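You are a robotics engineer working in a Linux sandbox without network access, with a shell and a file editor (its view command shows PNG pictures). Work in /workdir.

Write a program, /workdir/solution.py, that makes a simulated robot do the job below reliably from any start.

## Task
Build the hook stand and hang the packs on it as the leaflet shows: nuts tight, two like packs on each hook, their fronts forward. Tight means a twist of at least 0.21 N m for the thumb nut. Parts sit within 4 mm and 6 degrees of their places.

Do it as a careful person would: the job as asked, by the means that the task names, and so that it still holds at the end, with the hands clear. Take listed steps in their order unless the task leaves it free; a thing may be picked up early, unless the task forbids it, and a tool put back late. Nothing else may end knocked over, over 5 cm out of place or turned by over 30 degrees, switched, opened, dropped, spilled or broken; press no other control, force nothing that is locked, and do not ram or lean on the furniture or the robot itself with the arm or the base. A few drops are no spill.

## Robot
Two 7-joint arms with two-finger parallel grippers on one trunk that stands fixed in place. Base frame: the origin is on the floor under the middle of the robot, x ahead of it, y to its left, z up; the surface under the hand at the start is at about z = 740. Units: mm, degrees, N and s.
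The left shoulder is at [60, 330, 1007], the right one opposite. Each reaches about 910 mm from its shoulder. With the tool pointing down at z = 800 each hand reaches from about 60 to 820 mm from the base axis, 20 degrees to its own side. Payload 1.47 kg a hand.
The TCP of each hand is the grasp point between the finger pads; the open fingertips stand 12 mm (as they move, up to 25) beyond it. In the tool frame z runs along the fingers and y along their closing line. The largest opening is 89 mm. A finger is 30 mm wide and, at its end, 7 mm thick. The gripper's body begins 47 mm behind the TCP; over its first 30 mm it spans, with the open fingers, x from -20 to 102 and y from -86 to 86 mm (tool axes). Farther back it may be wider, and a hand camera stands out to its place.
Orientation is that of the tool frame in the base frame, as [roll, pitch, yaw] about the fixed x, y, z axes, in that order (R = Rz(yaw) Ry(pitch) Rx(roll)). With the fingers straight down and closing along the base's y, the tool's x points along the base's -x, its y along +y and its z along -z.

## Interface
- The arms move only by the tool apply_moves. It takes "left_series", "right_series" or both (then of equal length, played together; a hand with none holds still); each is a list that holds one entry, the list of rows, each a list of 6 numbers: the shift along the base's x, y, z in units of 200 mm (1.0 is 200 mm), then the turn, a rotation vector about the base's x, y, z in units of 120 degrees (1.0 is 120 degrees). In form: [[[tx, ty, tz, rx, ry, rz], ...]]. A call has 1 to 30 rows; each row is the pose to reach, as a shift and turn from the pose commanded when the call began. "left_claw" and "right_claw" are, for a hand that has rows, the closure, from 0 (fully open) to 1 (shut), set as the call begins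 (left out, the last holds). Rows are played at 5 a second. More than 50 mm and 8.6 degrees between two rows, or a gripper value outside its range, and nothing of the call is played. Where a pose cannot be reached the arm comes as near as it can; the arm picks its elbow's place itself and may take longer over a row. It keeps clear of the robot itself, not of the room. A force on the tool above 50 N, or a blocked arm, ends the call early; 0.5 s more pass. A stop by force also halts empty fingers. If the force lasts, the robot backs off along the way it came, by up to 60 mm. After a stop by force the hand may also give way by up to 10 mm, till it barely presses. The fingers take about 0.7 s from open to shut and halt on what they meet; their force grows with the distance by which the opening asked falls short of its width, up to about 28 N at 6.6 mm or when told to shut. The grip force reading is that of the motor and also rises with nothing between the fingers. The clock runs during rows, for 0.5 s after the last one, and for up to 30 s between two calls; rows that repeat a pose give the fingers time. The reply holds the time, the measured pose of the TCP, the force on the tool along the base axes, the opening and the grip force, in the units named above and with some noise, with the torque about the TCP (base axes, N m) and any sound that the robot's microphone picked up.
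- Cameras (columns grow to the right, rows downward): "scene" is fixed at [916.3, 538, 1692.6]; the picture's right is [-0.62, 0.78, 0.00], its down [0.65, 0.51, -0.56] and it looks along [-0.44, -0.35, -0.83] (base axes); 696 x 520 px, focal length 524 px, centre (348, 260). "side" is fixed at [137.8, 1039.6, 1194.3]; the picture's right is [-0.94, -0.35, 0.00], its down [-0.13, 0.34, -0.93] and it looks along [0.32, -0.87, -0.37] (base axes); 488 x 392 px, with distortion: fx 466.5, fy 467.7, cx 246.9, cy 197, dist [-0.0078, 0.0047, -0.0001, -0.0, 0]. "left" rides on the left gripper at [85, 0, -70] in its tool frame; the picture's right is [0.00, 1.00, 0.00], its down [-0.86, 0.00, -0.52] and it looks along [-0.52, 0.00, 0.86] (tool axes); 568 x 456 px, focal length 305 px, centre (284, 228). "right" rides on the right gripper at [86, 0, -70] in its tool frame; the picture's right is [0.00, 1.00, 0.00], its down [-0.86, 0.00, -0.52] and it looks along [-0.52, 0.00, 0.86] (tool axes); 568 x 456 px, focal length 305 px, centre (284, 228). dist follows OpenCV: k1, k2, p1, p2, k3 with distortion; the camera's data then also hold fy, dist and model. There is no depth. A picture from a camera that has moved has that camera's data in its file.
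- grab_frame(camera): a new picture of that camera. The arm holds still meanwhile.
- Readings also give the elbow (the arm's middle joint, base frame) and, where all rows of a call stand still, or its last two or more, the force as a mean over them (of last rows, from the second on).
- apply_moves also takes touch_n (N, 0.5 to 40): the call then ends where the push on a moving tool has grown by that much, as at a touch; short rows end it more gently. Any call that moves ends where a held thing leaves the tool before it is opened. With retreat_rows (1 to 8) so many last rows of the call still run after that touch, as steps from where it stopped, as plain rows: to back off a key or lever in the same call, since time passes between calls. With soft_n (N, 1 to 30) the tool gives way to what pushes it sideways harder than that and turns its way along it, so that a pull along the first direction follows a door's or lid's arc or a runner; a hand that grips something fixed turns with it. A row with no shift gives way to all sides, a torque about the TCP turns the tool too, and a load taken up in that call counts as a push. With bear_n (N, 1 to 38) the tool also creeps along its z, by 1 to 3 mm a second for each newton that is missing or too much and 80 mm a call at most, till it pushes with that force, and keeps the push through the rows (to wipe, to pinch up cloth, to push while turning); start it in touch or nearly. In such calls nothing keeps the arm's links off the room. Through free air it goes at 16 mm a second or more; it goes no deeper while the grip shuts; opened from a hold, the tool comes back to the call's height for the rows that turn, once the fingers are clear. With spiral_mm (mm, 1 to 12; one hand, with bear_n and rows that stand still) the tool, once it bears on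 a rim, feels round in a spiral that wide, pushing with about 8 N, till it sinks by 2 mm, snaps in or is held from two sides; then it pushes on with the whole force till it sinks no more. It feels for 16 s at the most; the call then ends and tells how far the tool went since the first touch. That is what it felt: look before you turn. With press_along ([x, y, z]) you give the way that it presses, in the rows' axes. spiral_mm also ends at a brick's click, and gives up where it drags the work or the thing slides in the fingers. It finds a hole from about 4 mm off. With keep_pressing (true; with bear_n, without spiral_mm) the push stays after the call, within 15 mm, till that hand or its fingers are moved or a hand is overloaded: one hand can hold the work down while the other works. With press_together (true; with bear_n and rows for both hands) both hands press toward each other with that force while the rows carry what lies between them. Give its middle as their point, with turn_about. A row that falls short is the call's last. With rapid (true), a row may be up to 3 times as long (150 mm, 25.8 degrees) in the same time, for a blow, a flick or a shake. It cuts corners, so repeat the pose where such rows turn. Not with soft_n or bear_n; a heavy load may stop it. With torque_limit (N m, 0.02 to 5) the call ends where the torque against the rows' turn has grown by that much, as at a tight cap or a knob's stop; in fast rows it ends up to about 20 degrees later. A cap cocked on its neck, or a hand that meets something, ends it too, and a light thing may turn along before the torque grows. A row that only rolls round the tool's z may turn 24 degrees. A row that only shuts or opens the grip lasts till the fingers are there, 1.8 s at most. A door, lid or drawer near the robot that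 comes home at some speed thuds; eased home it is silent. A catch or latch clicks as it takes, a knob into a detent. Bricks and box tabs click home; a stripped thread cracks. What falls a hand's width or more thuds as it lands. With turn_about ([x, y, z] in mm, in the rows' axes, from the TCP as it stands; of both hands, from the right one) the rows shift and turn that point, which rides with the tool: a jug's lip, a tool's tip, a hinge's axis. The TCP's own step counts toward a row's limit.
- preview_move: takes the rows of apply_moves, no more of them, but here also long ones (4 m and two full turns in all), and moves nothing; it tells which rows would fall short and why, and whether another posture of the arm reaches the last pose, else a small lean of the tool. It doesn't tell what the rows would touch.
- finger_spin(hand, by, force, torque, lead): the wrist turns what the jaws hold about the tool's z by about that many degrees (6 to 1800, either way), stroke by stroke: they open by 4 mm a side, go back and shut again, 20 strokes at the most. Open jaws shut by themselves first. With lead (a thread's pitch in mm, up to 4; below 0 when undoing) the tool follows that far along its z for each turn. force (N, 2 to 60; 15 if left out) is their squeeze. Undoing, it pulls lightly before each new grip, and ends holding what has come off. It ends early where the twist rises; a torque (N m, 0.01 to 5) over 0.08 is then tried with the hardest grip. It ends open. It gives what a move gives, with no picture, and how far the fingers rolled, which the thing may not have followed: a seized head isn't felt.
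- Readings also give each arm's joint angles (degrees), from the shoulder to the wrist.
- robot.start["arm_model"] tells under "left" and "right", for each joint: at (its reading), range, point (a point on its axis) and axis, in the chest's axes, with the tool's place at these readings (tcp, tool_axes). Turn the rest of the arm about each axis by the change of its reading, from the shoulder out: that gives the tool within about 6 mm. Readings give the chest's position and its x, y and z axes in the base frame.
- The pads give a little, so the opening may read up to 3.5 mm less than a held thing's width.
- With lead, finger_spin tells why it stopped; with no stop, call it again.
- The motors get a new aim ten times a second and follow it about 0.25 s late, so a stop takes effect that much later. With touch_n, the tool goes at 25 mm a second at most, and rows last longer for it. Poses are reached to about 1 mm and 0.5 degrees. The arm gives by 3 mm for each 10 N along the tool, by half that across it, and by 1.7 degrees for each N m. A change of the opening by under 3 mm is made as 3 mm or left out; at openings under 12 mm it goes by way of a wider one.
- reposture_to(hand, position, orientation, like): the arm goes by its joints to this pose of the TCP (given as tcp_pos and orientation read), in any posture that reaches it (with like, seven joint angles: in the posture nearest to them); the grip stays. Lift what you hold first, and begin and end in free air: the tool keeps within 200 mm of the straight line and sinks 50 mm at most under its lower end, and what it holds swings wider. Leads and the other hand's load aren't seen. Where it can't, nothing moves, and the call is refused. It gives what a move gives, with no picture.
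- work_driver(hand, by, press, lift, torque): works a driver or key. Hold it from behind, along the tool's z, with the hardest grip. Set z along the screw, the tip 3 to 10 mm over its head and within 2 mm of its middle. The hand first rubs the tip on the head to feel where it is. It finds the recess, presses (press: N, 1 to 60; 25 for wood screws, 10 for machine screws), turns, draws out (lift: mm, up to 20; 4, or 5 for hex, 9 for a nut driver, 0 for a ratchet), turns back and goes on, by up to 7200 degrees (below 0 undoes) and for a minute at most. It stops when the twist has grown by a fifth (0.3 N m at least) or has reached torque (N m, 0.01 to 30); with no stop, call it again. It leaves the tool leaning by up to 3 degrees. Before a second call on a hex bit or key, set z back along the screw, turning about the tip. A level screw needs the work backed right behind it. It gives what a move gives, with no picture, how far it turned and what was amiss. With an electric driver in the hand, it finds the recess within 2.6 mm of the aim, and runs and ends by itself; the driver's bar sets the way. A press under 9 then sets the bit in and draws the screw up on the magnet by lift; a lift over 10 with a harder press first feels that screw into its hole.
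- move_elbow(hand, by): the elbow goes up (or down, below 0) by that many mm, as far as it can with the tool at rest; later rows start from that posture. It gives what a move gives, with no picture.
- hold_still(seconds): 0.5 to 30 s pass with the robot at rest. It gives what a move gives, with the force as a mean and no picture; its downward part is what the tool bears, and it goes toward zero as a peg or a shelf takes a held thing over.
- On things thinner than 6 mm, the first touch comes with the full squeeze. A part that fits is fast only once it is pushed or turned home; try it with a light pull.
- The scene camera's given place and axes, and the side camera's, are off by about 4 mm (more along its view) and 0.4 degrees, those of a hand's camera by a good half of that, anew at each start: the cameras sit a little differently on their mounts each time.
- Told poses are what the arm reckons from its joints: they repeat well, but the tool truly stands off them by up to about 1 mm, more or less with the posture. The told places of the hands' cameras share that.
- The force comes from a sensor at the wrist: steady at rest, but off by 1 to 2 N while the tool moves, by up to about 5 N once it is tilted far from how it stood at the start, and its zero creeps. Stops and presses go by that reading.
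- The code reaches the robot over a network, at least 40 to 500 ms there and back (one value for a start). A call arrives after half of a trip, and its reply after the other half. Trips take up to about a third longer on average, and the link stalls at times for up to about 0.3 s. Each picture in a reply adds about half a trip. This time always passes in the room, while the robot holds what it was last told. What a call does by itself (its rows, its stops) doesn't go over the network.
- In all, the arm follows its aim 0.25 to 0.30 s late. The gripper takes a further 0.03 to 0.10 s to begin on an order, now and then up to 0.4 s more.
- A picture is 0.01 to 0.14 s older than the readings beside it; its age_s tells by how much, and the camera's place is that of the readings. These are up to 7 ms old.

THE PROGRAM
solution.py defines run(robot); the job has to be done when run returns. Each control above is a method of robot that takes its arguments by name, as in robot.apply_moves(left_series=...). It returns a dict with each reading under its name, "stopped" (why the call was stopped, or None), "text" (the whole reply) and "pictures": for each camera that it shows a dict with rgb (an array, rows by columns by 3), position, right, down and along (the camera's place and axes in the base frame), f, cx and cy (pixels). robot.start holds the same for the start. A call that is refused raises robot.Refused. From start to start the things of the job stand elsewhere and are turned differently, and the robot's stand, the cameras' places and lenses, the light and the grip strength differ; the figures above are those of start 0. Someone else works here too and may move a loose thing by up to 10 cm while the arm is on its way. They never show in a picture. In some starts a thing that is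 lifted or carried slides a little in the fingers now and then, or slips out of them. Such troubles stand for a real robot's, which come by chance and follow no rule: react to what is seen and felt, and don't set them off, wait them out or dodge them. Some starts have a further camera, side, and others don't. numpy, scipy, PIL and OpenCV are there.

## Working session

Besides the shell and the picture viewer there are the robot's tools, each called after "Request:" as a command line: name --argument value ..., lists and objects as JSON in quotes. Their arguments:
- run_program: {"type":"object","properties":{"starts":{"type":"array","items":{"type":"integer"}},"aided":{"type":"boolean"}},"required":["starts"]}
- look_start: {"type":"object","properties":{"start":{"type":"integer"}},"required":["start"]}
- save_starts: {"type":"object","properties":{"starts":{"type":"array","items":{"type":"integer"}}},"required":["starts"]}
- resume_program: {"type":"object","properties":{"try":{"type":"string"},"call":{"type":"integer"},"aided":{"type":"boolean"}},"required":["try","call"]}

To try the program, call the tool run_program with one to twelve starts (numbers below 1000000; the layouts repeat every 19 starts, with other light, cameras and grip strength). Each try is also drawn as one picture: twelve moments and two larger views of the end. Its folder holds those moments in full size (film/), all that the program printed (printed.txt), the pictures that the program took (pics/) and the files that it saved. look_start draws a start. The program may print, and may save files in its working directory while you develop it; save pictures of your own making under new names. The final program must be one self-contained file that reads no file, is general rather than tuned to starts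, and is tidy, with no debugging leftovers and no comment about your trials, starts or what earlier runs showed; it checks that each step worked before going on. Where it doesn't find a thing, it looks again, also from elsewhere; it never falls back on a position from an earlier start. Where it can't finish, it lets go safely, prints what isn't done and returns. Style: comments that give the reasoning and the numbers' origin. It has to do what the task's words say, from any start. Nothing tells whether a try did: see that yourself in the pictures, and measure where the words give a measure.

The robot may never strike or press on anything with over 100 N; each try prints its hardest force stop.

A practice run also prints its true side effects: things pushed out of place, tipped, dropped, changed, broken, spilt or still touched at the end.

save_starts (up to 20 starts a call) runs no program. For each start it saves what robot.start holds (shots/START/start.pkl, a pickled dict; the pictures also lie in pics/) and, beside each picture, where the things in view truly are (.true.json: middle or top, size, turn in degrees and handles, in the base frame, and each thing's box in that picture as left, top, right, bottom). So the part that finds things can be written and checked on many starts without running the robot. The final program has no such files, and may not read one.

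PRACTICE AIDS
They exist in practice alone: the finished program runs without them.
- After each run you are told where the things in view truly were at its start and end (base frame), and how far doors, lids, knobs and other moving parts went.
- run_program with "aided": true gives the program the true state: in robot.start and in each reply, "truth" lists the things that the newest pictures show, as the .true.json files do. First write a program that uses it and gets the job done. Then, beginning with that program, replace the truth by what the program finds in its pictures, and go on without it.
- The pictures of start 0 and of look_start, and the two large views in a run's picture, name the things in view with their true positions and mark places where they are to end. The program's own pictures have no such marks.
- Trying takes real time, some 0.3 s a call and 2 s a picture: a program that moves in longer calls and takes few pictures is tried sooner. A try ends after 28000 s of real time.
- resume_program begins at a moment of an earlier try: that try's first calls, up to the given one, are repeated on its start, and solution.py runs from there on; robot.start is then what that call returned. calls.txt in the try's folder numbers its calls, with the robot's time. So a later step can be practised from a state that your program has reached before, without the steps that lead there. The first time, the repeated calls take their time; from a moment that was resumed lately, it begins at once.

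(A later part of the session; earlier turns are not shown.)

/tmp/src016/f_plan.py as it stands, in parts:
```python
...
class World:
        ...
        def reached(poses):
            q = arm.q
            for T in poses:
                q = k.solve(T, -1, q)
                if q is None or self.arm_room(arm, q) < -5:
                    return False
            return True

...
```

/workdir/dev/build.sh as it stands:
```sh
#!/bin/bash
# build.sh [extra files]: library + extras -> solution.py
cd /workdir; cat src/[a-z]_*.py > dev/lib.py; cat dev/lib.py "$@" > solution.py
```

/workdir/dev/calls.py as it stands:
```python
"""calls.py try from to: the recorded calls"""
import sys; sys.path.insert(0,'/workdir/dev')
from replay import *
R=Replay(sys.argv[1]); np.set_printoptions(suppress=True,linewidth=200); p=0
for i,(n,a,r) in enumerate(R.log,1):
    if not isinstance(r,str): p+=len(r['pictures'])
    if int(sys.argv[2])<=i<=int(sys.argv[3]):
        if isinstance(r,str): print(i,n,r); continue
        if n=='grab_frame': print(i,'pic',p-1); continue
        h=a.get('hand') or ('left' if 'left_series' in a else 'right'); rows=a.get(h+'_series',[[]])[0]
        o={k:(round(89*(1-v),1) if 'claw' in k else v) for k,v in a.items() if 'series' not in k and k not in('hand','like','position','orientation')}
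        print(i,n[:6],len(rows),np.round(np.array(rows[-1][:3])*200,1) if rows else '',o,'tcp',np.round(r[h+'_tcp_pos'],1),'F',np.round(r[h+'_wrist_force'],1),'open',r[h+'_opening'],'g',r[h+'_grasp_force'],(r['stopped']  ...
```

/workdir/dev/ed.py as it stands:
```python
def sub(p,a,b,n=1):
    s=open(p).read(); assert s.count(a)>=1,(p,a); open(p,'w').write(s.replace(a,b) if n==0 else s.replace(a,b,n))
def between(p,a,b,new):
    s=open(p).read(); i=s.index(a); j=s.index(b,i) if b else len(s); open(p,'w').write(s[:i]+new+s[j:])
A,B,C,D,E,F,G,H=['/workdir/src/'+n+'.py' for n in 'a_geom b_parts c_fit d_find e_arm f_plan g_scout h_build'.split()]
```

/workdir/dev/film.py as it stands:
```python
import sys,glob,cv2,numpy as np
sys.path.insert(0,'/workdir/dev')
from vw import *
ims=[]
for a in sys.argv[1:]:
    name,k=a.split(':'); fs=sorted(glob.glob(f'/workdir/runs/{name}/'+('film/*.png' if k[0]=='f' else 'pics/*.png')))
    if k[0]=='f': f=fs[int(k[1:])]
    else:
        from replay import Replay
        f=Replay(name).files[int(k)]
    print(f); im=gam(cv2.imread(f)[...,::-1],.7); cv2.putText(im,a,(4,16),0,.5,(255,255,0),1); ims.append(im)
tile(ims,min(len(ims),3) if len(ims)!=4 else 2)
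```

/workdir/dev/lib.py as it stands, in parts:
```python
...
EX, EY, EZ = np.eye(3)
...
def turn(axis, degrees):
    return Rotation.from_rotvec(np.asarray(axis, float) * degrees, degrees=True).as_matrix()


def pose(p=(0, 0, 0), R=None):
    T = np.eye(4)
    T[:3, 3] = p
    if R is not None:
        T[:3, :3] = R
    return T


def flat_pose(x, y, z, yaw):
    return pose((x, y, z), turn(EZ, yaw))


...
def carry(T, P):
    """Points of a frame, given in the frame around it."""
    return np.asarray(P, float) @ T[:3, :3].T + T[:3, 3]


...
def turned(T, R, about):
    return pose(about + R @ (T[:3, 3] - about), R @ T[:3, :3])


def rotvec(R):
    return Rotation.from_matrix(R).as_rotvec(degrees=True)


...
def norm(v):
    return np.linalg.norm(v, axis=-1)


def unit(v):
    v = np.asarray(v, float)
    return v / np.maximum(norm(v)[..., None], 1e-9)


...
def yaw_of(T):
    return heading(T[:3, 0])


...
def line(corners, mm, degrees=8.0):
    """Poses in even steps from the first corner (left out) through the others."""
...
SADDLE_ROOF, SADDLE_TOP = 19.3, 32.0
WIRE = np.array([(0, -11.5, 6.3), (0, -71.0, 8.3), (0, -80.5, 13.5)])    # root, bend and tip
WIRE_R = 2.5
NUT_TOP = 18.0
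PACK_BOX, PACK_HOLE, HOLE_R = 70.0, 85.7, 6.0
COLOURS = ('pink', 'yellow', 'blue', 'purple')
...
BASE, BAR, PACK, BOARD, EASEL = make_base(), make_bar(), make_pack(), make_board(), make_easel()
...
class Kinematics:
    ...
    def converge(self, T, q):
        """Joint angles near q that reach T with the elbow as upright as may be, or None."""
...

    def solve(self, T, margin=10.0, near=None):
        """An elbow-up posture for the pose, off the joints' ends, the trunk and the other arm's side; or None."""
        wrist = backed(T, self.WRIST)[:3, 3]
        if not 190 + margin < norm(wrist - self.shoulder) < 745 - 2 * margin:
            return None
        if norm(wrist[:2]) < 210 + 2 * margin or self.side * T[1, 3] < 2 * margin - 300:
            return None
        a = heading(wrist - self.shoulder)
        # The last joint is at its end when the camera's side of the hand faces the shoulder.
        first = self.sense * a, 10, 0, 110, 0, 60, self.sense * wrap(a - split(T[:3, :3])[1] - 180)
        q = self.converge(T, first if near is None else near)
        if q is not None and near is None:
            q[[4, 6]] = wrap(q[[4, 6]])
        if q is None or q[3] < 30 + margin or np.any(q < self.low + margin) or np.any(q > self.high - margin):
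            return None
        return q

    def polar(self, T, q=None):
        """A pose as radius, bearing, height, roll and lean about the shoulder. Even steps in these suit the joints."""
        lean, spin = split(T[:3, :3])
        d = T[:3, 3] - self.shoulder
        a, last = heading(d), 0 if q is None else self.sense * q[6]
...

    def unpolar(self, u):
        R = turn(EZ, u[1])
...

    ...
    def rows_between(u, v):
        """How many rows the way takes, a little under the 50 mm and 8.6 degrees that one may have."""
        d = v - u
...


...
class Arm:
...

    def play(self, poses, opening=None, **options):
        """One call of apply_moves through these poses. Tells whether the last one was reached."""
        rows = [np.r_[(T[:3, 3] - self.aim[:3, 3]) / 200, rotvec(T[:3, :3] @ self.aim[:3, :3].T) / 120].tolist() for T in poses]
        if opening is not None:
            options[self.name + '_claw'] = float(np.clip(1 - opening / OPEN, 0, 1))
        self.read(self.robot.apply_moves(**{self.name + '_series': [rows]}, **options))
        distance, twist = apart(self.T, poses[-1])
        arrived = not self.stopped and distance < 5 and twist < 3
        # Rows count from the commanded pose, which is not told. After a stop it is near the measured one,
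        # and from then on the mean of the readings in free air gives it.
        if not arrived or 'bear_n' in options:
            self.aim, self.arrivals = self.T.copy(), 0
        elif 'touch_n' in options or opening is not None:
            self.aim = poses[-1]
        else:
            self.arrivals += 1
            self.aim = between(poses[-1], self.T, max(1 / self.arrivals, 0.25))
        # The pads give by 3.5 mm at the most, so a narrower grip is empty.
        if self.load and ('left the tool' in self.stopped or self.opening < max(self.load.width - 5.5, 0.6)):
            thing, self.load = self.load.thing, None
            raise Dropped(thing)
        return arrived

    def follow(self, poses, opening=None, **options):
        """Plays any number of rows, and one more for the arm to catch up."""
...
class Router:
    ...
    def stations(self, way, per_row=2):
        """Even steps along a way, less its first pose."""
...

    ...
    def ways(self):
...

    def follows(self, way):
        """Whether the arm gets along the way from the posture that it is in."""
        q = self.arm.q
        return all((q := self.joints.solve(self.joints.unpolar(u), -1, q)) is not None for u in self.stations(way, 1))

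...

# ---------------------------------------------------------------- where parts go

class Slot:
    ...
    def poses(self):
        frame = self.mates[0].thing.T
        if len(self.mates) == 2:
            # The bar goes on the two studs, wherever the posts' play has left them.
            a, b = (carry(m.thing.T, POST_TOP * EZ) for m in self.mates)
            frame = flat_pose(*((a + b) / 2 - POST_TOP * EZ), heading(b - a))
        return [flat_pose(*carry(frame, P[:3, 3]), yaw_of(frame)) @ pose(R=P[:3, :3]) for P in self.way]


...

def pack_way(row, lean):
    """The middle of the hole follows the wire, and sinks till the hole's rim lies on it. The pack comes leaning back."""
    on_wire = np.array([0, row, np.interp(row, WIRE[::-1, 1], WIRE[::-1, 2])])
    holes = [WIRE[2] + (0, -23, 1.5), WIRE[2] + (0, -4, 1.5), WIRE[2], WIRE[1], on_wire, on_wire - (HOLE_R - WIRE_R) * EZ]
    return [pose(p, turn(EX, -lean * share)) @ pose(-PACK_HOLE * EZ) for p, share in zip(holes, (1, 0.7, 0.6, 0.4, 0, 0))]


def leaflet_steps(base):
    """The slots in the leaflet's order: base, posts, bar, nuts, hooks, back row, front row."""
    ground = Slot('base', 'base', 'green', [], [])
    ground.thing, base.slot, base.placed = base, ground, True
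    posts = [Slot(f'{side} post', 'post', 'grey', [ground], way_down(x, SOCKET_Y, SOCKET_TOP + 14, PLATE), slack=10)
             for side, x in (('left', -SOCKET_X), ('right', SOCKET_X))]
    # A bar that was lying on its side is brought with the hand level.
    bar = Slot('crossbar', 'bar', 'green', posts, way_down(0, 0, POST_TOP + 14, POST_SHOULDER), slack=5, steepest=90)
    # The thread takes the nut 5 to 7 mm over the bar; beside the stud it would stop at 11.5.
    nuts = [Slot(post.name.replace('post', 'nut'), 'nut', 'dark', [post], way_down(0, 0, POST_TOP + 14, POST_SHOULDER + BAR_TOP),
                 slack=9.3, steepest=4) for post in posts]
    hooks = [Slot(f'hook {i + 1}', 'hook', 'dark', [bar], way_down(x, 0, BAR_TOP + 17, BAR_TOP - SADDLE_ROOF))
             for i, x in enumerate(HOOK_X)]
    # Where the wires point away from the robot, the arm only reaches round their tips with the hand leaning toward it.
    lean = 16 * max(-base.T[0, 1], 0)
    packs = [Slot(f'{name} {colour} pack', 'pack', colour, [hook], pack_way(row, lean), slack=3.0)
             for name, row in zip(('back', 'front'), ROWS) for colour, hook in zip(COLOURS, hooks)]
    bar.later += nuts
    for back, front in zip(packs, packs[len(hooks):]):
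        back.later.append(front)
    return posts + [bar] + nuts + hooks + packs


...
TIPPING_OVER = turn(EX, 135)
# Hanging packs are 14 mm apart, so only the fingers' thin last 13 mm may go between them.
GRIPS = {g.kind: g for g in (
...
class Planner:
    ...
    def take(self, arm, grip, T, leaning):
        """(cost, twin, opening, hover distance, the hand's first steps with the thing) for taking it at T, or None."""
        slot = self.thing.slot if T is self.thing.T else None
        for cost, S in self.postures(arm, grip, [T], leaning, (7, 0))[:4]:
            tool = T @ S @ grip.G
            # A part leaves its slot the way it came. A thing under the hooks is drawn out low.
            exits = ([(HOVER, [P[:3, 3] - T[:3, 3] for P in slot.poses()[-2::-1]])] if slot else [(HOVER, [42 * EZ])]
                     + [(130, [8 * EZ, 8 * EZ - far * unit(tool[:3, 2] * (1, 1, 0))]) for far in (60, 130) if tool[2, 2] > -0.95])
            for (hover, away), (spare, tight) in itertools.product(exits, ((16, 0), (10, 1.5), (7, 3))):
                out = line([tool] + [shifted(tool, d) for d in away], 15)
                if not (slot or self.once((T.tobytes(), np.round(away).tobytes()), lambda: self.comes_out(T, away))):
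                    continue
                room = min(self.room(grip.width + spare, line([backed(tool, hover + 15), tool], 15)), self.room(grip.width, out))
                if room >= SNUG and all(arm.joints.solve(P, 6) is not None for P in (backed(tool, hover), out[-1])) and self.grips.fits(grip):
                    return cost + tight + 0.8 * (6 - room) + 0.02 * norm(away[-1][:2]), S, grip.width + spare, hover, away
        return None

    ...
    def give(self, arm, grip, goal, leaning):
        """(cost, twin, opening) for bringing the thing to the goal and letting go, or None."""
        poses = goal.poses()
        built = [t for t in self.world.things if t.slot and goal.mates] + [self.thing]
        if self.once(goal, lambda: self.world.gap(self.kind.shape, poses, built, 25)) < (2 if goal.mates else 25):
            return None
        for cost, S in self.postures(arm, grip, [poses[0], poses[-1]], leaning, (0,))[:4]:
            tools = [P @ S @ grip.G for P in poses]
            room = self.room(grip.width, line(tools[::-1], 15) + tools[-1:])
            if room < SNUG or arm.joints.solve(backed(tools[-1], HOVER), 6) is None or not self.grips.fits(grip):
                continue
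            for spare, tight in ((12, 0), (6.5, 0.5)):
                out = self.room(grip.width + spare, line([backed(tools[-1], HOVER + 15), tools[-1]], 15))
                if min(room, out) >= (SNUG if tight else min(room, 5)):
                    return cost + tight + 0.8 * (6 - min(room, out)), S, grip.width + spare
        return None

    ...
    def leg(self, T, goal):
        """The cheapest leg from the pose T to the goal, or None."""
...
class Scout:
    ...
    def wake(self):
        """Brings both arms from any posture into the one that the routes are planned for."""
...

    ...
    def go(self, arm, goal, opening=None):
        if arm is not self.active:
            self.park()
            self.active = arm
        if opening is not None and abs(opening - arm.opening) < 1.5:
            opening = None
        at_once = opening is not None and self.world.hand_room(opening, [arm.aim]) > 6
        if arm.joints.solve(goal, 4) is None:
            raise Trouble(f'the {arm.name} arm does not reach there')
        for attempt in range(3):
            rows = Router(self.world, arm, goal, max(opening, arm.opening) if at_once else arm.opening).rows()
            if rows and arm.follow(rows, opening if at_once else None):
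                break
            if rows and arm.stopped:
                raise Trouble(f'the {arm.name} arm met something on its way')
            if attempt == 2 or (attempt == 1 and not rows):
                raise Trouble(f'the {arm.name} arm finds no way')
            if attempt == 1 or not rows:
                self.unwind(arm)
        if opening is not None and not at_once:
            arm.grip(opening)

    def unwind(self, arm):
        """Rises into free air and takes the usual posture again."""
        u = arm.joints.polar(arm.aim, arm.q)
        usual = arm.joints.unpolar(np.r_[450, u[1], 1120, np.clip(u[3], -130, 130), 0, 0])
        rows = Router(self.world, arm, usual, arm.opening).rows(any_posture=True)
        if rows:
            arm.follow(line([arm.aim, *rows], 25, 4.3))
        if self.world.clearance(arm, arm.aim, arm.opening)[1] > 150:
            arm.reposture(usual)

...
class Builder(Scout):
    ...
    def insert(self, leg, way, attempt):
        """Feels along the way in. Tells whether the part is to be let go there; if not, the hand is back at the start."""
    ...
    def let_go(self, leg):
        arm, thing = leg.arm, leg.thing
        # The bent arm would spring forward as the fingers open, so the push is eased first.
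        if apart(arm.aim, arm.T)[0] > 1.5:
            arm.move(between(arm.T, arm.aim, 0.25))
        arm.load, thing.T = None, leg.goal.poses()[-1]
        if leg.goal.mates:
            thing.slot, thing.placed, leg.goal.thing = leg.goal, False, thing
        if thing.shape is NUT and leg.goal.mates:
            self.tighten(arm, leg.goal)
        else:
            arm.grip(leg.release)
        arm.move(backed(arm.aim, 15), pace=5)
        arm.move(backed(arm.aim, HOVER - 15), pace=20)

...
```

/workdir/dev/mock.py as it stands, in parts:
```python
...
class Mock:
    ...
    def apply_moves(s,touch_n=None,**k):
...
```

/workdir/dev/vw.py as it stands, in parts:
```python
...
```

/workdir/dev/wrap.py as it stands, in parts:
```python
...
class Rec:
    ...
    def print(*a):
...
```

```bash
cd /workdir; grep -B4 -A5 "did not get hold of the hook" runs/018_start40/log.txt | cut -c1-170; python3 dev/calls.py 018_start40 228 234 | cut -c1-220; python3 dev/calls.py 018_start26 506 516 | cut -c1-260;  python3 dev/calls.py 018_start22 356 360 | cut -c1-260; python3 dev/film.py 018_start40:76 018_start40:77 018_start40:78 018_start26:160
```

```text
[797s c202 p68] The crossbar sits 0.9 mm and 0.3 degrees off its place.
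[806s c206 p70] right hook [327. -49. 740.] -> hook 1 cost 2.4 tilts 0 0 G [ 0.  0. 37.] cpu 183
[847s c223 p74] The hook 1 sits 1.0 mm and 0.3 degrees off its place.
[857s c227 p76] right hook [512. 156. 748.] -> hook 2 cost 6.1 tilts 0 0 G [ 0.  0. 44.] cpu 189
[873s c233 p77] Setback: the fingers did not get hold of the hook.
[890s c239 p79] The hook is not where it was.
[890s c239 p79] Setback: the hook has to be sought.
[944s c261 p90] The crossbar sits 0.5 mm and 0.5 degrees off its place.
[944s c261 p90] left hook [608. 385. 740.] -> hook 2 cost 2.7 tilts 0 0 G [ 0.  0. 37.] cpu 208
[966s c268 p91]    stop: apply_moves stopped in row 4 (left hand): the held thing left the tool; the commanded pose is now the 
228 apply_ 8 [  6.9 -37.3 -52.3] {'right_claw': 38.8} tcp [511.4 155.5 847.3] F [ 0.8 -0.1  0.3] open 38.8 g 0.0  
229 pic 76
230 apply_ 14 [ -0.6  -0.9 -55. ] {'touch_n': 5} tcp [510.9 154.3 791.8] F [0.9 0.  0.2] open 38.4 g 0.1  
231 apply_ 2 [0. 0. 0.] {'right_claw': 14.8} tcp [510.9 154.3 792. ] F [0.8 0.  0.2] open 14.4 g 0.2  
232 apply_ 2 [0. 0. 0.] {'right_claw': 38.8} tcp [510.9 154.3 792. ] F [ 0.8 -0.1  0.2] open 38.4 g 0.1  
233 apply_ 7 [ 0. -0. 55.] {} tcp [511.4 154.4 847. ] F [ 0.7 -0.2 -0.1] open 38.8 g 0.2  
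234 apply_ 30 [-211.3 -714.6  233. ] {} tcp [ 299.5 -560.5 1079.7] F [ 0.8 -0.2  0. ] open 38.4 g 0.0  
506 apply_ 2 [0. 0. 0.] {'right_claw': 43.8} tcp [ 718.6 -151.   822.2] F [-0.1  0.1  0. ] open 50.4 g 25.8  
507 apply_ 7 [ 0.  0. 42.] {'touch_n': 8} tcp [ 718.6 -150.9  863.5] F [-0.1  0.1 -0.7] open 50.4 g 25.8  
508 apply_ 30 [-157.6   96.5  145.3] {} tcp [ 560.7  -54.4 1008.3] F [ 0.   0.2 -0.5] open 50.4 g 26.2  
509 apply_ 16 [ -73.8 -125.2 -120. ] {} tcp [ 486.9 -180.1  888.8] F [ 0.  -0.1 -0.4] open 50.4 g 25.6  
510 pic 159
511 apply_ 20 [ 40.3   2.1 -10.3] {'touch_n': 2.5} tcp [ 506.4 -178.7  888.2] F [ 0.  -0.1 -0.2] open 50.4 g 26.3 stopped in row 10 (right hand): the force on the tool change 
512 apply_ 2 [-0.1 -0.1  0.1] {} tcp [ 506.6 -178.7  889.2] F [ 0.1  0.1 -0.4] open 50.4 g 26.0  
513 apply_ 7 [-19.6  -1.3  -0.6] {'touch_n': 5} tcp [ 486.7 -180.1  888.9] F [ 0.2  0.  -0.4] open 50.4 g 25.5  
514 pic 160
515 apply_ 20 [ 40.3   2.1 -10.2] {'touch_n': 3.5} tcp [ 512.7 -179.   886.5] F [ 0.  -0.2 -0.1] open 40.4 g 0.1 stopped in row 13 (right hand): the force on the tool change 
516 apply_ 12 [ 39.7 -59.7  80.3] {} tcp [ 552.2 -238.9  966.5] F [-0.1  0.3 -0.3] open 43.2 g 0.1  
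356 apply_ 30 [-115.3  175.9   75. ] {} tcp [ 346.3 -262.1  938.8] F [-0.8 -0.1  0.4] open 50.9 g 21.6  
357 apply_ 27 [ 15.3 169.7 -52. ] {} tcp [361.9 -92.5 887.5] F [-0.5  0.   0.8] open 49.7 g 1.9  
358 pic 115
359 apply_ 30 [ -98.9 -172.3   55. ] {} tcp [361.1 -94.6 886.2] F [-0.6 -0.1  0.7] open 42.5 g 0.1 stopped in row 1 (right hand): the held thing left the tool; 
360 apply_ 4 [-60.6  -0.4  80.6] {'right_claw': 89.0} tcp [300.2 -94.9 967. ] F [-0.5  0.   0.7] open 88.8 g 0.2  
/workdir/runs/018_start40/pics/270_right.png
/workdir/runs/018_start40/pics/279_left.png
/workdir/runs/018_start40/pics/281_left.png
/workdir/runs/018_start26/pics/564_right.png
```

View /tmp/a.png

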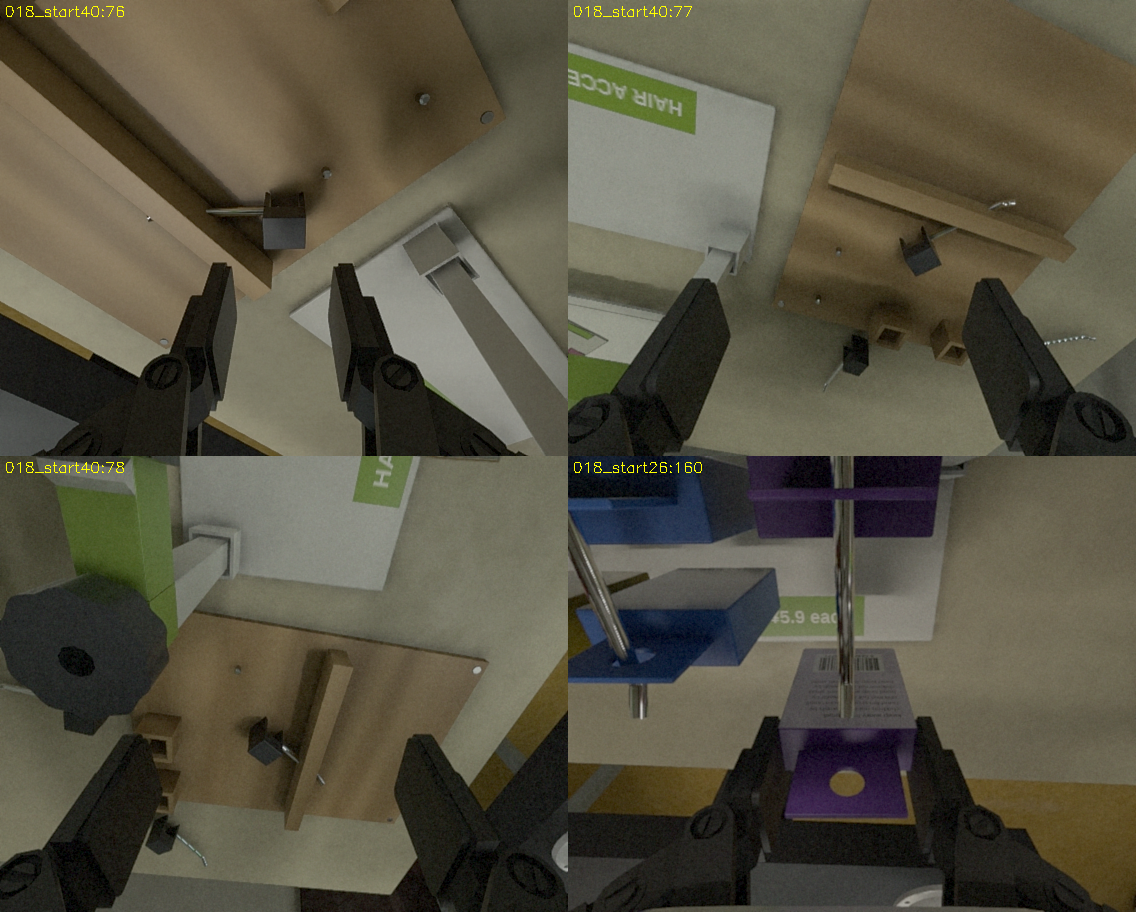

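```bash
cd /workdir; cat > /tmp/e1.py <<'EOF'
import sys; sys.path.insert(0,'dev')
from ed import *
# sag and pivot
sub(B,"WIRE_R = 2.5\n","WIRE_R = 2.5\nSAG = 3.5                        # degrees by which a loaded hook tips forward, from the saddle's play on the bar\n")
sub(F,'''        return [flat_pose(*carry(frame, P[:3, 3]), yaw_of(frame)) @ pose(R=P[:3, :3]) for P in self.way]
''','''        # Parts stay upright on a mate that leans: a pack about its hole, the others about their foot.
        pivot = PACK_HOLE * EZ * (self.kind.shape is PACK)
        return [flat_pose(*carry(frame @ P, pivot), yaw_of(frame)) @ pose(R=P[:3, :3]) @ pose(-pivot) for P in self.way]
''')
between(F,"def pack_way(row, lean):","def leaflet_steps",'''def pack_way(row, lean):
    """The middle of the hole follows the wire, and sinks till the hole's rim lies on it. The pack comes leaning back.

    It hangs with its foot 1.2 degrees back; that and the hook's sag put its middle 1.5 mm behind the hole's aim.
    """
    on_wire = np.array([0, row - 1.5, np.interp(row - 1.5, WIRE[::-1, 1], WIRE[::-1, 2])])
    holes = [WIRE[2] + (0, -23, 1), WIRE[2] + (0, -4, 1), WIRE[2], WIRE[1], on_wire, on_wire - (HOLE_R - WIRE_R) * EZ]
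    leans = -lean * np.array([1, 0.7, 0.6, 0.4, 0, 0]) + (0, 0, 0, 0, 1.2, 1.2)
    return [pose(p, turn(EX, a)) @ pose(-PACK_HOLE * EZ) for p, a in zip(holes, leans)]


def sagged(T):
    """The pose of a hook that bears a pack: it has tipped over the bar's front edge."""
    return turned(T, turn(T[:3, 0], SAG - np.degrees(np.arcsin(T[2, 1]))), carry(T, (0, -7.9, SADDLE_ROOF)))


''')
sub(H,'''        arm.load, thing.T = None, leg.goal.poses()[-1]
''','''        for hook in leg.goal.mates if thing.shape is PACK else ():
            hook.thing.T = sagged(hook.thing.T)
        arm.load, thing.T = None, leg.goal.poses()[-1]
''')
# openings between hanging packs
sub(F,'''            for (hover, away), (spare, tight) in itertools.product(exits, ((16, 0), (10, 1.5), (7, 3))):
''','''            spares = [(6, 0)] if slot and self.kind.shape is PACK else [(16, 0), (10, 1.5), (7, 3)]
            for (hover, away), (spare, tight) in itertools.product(exits, spares):
''')
sub(F,'''            for spare, tight in ((12, 0), (6.5, 0.5)):
''','''            for spare, tight in [(4.5, 0.5)] if goal.mates and self.kind.shape is PACK else [(12, 0), (6.5, 0.5)]:
''')
sub(F,"# Hanging packs are 14 mm apart, so only the fingers' thin last 13 mm may go between them.","# Hanging packs are 14 mm apart, so only the fingers' thin last 13 mm may go between them, and hardly open there.")
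# routes: the arm's own preview decides
between(F,"    def follows(self, way):","# ---------------------------------------------------------------- where parts go",'''    def rows(self):
        """The poses to play, or None. The arm tells whether it gets through them from the posture that it is in."""
        for way in itertools.islice(filter(self.passable, self.ways()), 4):
            poses = [self.arm.aim] + [self.joints.unpolar(u) for u in self.stations(way, 1)[:-1]] + [self.goal]
            steps = np.diff(np.array(poses)[:, :3, 3], axis=0)
            # A repeated row at each corner keeps the lagging arm from cutting it.
            corners = [False] + [norm(unit(s) - unit(t)) * norm(s) > 15 for s, t in zip(steps, steps[1:])] + [False]
            if self.arm.gets_through(poses[1:]):
                return line([T for T, corner in zip(poses, corners) for _ in range(1 + corner)], 49, 8.4)
        return None


''')
sub(G,"arm.opening).rows(any_posture=True)","arm.opening).rows()")
sub(E,'''    def play(self, poses, opening=None, **options):
        """One call of apply_moves through these poses. Tells whether the last one was reached."""
        rows = [np.r_[(T[:3, 3] - self.aim[:3, 3]) / 200, rotvec(T[:3, :3] @ self.aim[:3, :3].T) / 120].tolist() for T in poses]
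''','''    def series(self, poses):
        """The poses as rows, in their units of 200 mm and 120 degrees; the turns count on past half a turn."""
        rows, last = [], np.zeros(3)
        for T in poses:
            v = rotvec(T[:3, :3] @ self.aim[:3, :3].T)
            last = min(v, v - 360 * unit(v), key=lambda w: norm(w - last))
            rows.append(np.r_[(T[:3, 3] - self.aim[:3, 3]) / 200, last / 120].tolist())
        return {self.name + '_series': [rows]}

    def gets_through(self, poses):
        picked = np.linspace(len(poses) - 1, 0, min(len(poses), 30)).round().astype(int)[::-1]
        try:
            return 'every row is in reach' in self.robot.preview_move(**self.series([poses[i] for i in picked]))['text']
        except self.robot.Refused:
            return False

    def play(self, poses, opening=None, **options):
        """One call of apply_moves through these poses. Tells whether the last one was reached."""
''')
sub(E,"self.robot.apply_moves(**{self.name + '_series': [rows]}, **options)","self.robot.apply_moves(**self.series(poses), **options)")
sub(E,'''        if norm(wrist[:2]) < 210 + 2 * margin or self.side * T[1, 3] < 2 * margin - 300:
            return None
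''','''        if min(norm(wrist[:2] - xy) for xy in (0, self.shoulder[:2] * (1, -1))) < 210 + 2 * margin or self.side * T[1, 3] < 2 * margin - 300:
            return None
''')
sub(E,"def solve(self, T, margin=10.0, near=None):","def solve(self, T, margin=10.0):")
sub(E,'''        q = self.converge(T, first if near is None else near)
        if q is not None and near is None:
''','''        q = self.converge(T, first)
        if q is not None:
''')
EOF
python3 /tmp/e1.py; grep -n "solve(.*,.*,.*)" src/*.py | cut -c1-160
cat > dev/x_prev.py <<'EOF'


def run(robot):
    B = Builder(robot); B.wake(); arm = B.arms[0]; j = arm.joints
    def tell(poses, name):
        picked = np.linspace(len(poses) - 1, 0, min(len(poses), 30)).round().astype(int)[::-1]
        try: r = robot.preview_move(**arm.series([poses[i] for i in picked])); print(name, len(poses), list(r), r['text'][:260].replace('\n', ' | '))
        except robot.Refused as e: print(name, 'refused', e)
    def way(u):
        a = j.polar(arm.aim, arm.q); return [j.unpolar(w) for w in np.linspace(a, u, int(j.rows_between(a, np.array(u))) + 2)[1:]]
    arm.follow(line([arm.aim] + way([450, 0, 1080, -160, 0, 0]), 49, 8.4)); print(arm.q)
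    tell(way([450, 0, 1080, 160, 0, 0]), 'roll 320')
    tell(way([550, -40, 1000, 160, 20, 30]), 'roll 320 + lean')
    tell(way([450, 0, 1080, -200, 0, 0]), 'past the end')
    tell(way([950, 0, 1080, -160, 0, 0]), 'far')
    tell(way([450, 0, 1080, -160, 0, 0]), 'same')
    tell(way([600, -80, 900, -100, 0, 0]), 'other arm')
    print(arm.follow(line([arm.aim] + way([550, -40, 1100, 160, 20, 30]), 49, 8.4)), arm.q)
EOF
bash dev/build.sh dev/x_prev.py
```

```text
src/c_fit.py:118:        x = np.linalg.solve(J.T @ (J * w[:, None]) + np.diag(stiffness), J.T @ (w * offset) - stiffness * gone)
src/e_arm.py:69:    def solve(self, T, margin=10.0):
src/f_plan.py:462:                if room >= SNUG and all(arm.joints.solve(P, 6) is not None for P in (backed(tool, hover), out[-1])) and self.grips.fits(grip):
src/f_plan.py:482:            if room < SNUG or arm.joints.solve(backed(tools[-1], HOVER), 6) is None or not self.grips.fits(grip):
```

Request:
run_program --starts '[25]' --aided true

```text
start 25: the program ran to its end; ended at 29 s after 14 calls; force stops 0; side effects: none; picture: runs/019_start25/film.png
truly, at the start (base frame, mm): hook stand base middle [468.0, -75.0, 759.0], turned -93.0 degrees; square post middle [555.0, 300.0, 827.0], turned -90.0 degrees; square post middle [555.0, 230.0, 827.0], turned -90.0 degrees; crossbar middle [365.0, -44.0, 752.0], turned -91.0 degrees; saddle hook middle [632.0, 128.0, 756.0], turned -40.0 degrees; hair tie pack middle [337.0, -276.0, 789.0], turned 142.0 degrees; hair tie pack middle [483.0, -473.0, 789.0], turned 165.0 degrees; saddle hook middle [301.0, 331.0, 764.0], turned -163.0 degrees; hair clip pack middle [380.0, -430.0, 789.0], turned -7.0 degrees; hair clip pack middle [632.0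, -278.0, 789.0], turned 1.0 degrees; saddle hook middle [384.0, 200.0, 772.0], turned -90.0 degrees; shower cap pack middle [591.0, -449.0, 789.0], turned 16.0 degrees; shower cap pack middle [518.0, -283.0, 789.0], turned -136.0 degrees; saddle hook middle [269.0, 182.0, 756.0], turned -10.0 degrees; hair net pack middle [591.0, -366.0, 789.0], turned -49.0 degrees; hair net pack middle [337.0, -512.0, 789.0], turned 142.0 degrees
truly, at the end (base frame, mm): hook stand base middle [468.0, -75.0, 759.0], turned -93.0 degrees; square post middle [555.0, 300.0, 827.0], turned -90.0 degrees; square post middle [555.0, 230.0, 827.0], turned -90.0 degrees; crossbar middle [365.0, -44.0, 752.0], turned -91.0 degrees; saddle hook middle [632.0, 128.0, 756.0], turned -40.0 degrees; hair tie pack middle [337.0, -276.0, 789.0], turned 142.0 degrees; hair tie pack middle [483.0, -473.0, 789.0], turned 165.0 degrees; saddle hook middle [301.0, 331.0, 764.0], turned -163.0 degrees; hair clip pack middle [380.0, -430.0, 789.0], turned -7.0 degrees; hair clip pack middle [632.0, -278.0, 789.0], turned 1.0 degrees; saddle hook middle [384.0, 200.0, 772.0], turned -90.0 degrees; shower cap pack middle [591.0, -449.0, 789.0], turned 16.0 degrees; shower cap pack middle [518.0, -283.0, 789.0], turned -136.0 degrees; saddle hook middle [269.0, 182.0, 756.0], turned -10.0 degrees; hair net pack middle [591.0, -366.0, 789.0], turned -49.0 degrees; hair net pack middle [337.0, -512.0, 789.0], turned 142.0 degrees
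[-74.5 -16.   65.2 104.1  14.5  82.9 148.1]
roll 320 43 ['stopped', 'text', 'every row is in reach', 'truth', 'pictures'] every row is in reach
roll 320 + lean 49 ['stopped', 'text', 'left hand would fall short', 'truth', 'pictures'] left hand would fall short: row 30 (row 30: the arm is stretched; short by 16.0 mm and 108.0 degrees; no clear posture reaches the last pose from here; it does with the tool turned by [-6.0, -12.0, -7.0] degrees about the base axes)
past the end 6 ['stopped', 'text', 'every row is in reach', 'truth', 'pictures'] every row is in reach
far 11 ['stopped', 'text', 'left hand would fall short', 'truth', 'pictures'] left hand would fall short: row 5, 6, 7, 8, 9, 10, 11 (row 5: the arm is stretched; short by 36.0 mm and 0.0 degrees; no clear posture reaches the last pose from here)
same 1 ['stopped', 'text', 'every row is in reach', 'truth', 'pictures'] every row is in reach
other arm 19 ['stopped', 'text', 'left hand would fall short', 'truth', 'pictures'] left hand would fall short: row 18, 19 (row 18: the arm would meet the other arm; short by 21.0 mm and 3.0 degrees; no clear posture reaches the last pose from here)
False [ 26.9  54.   63.1  21.2 -64.8 140.6 -75.6]
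```

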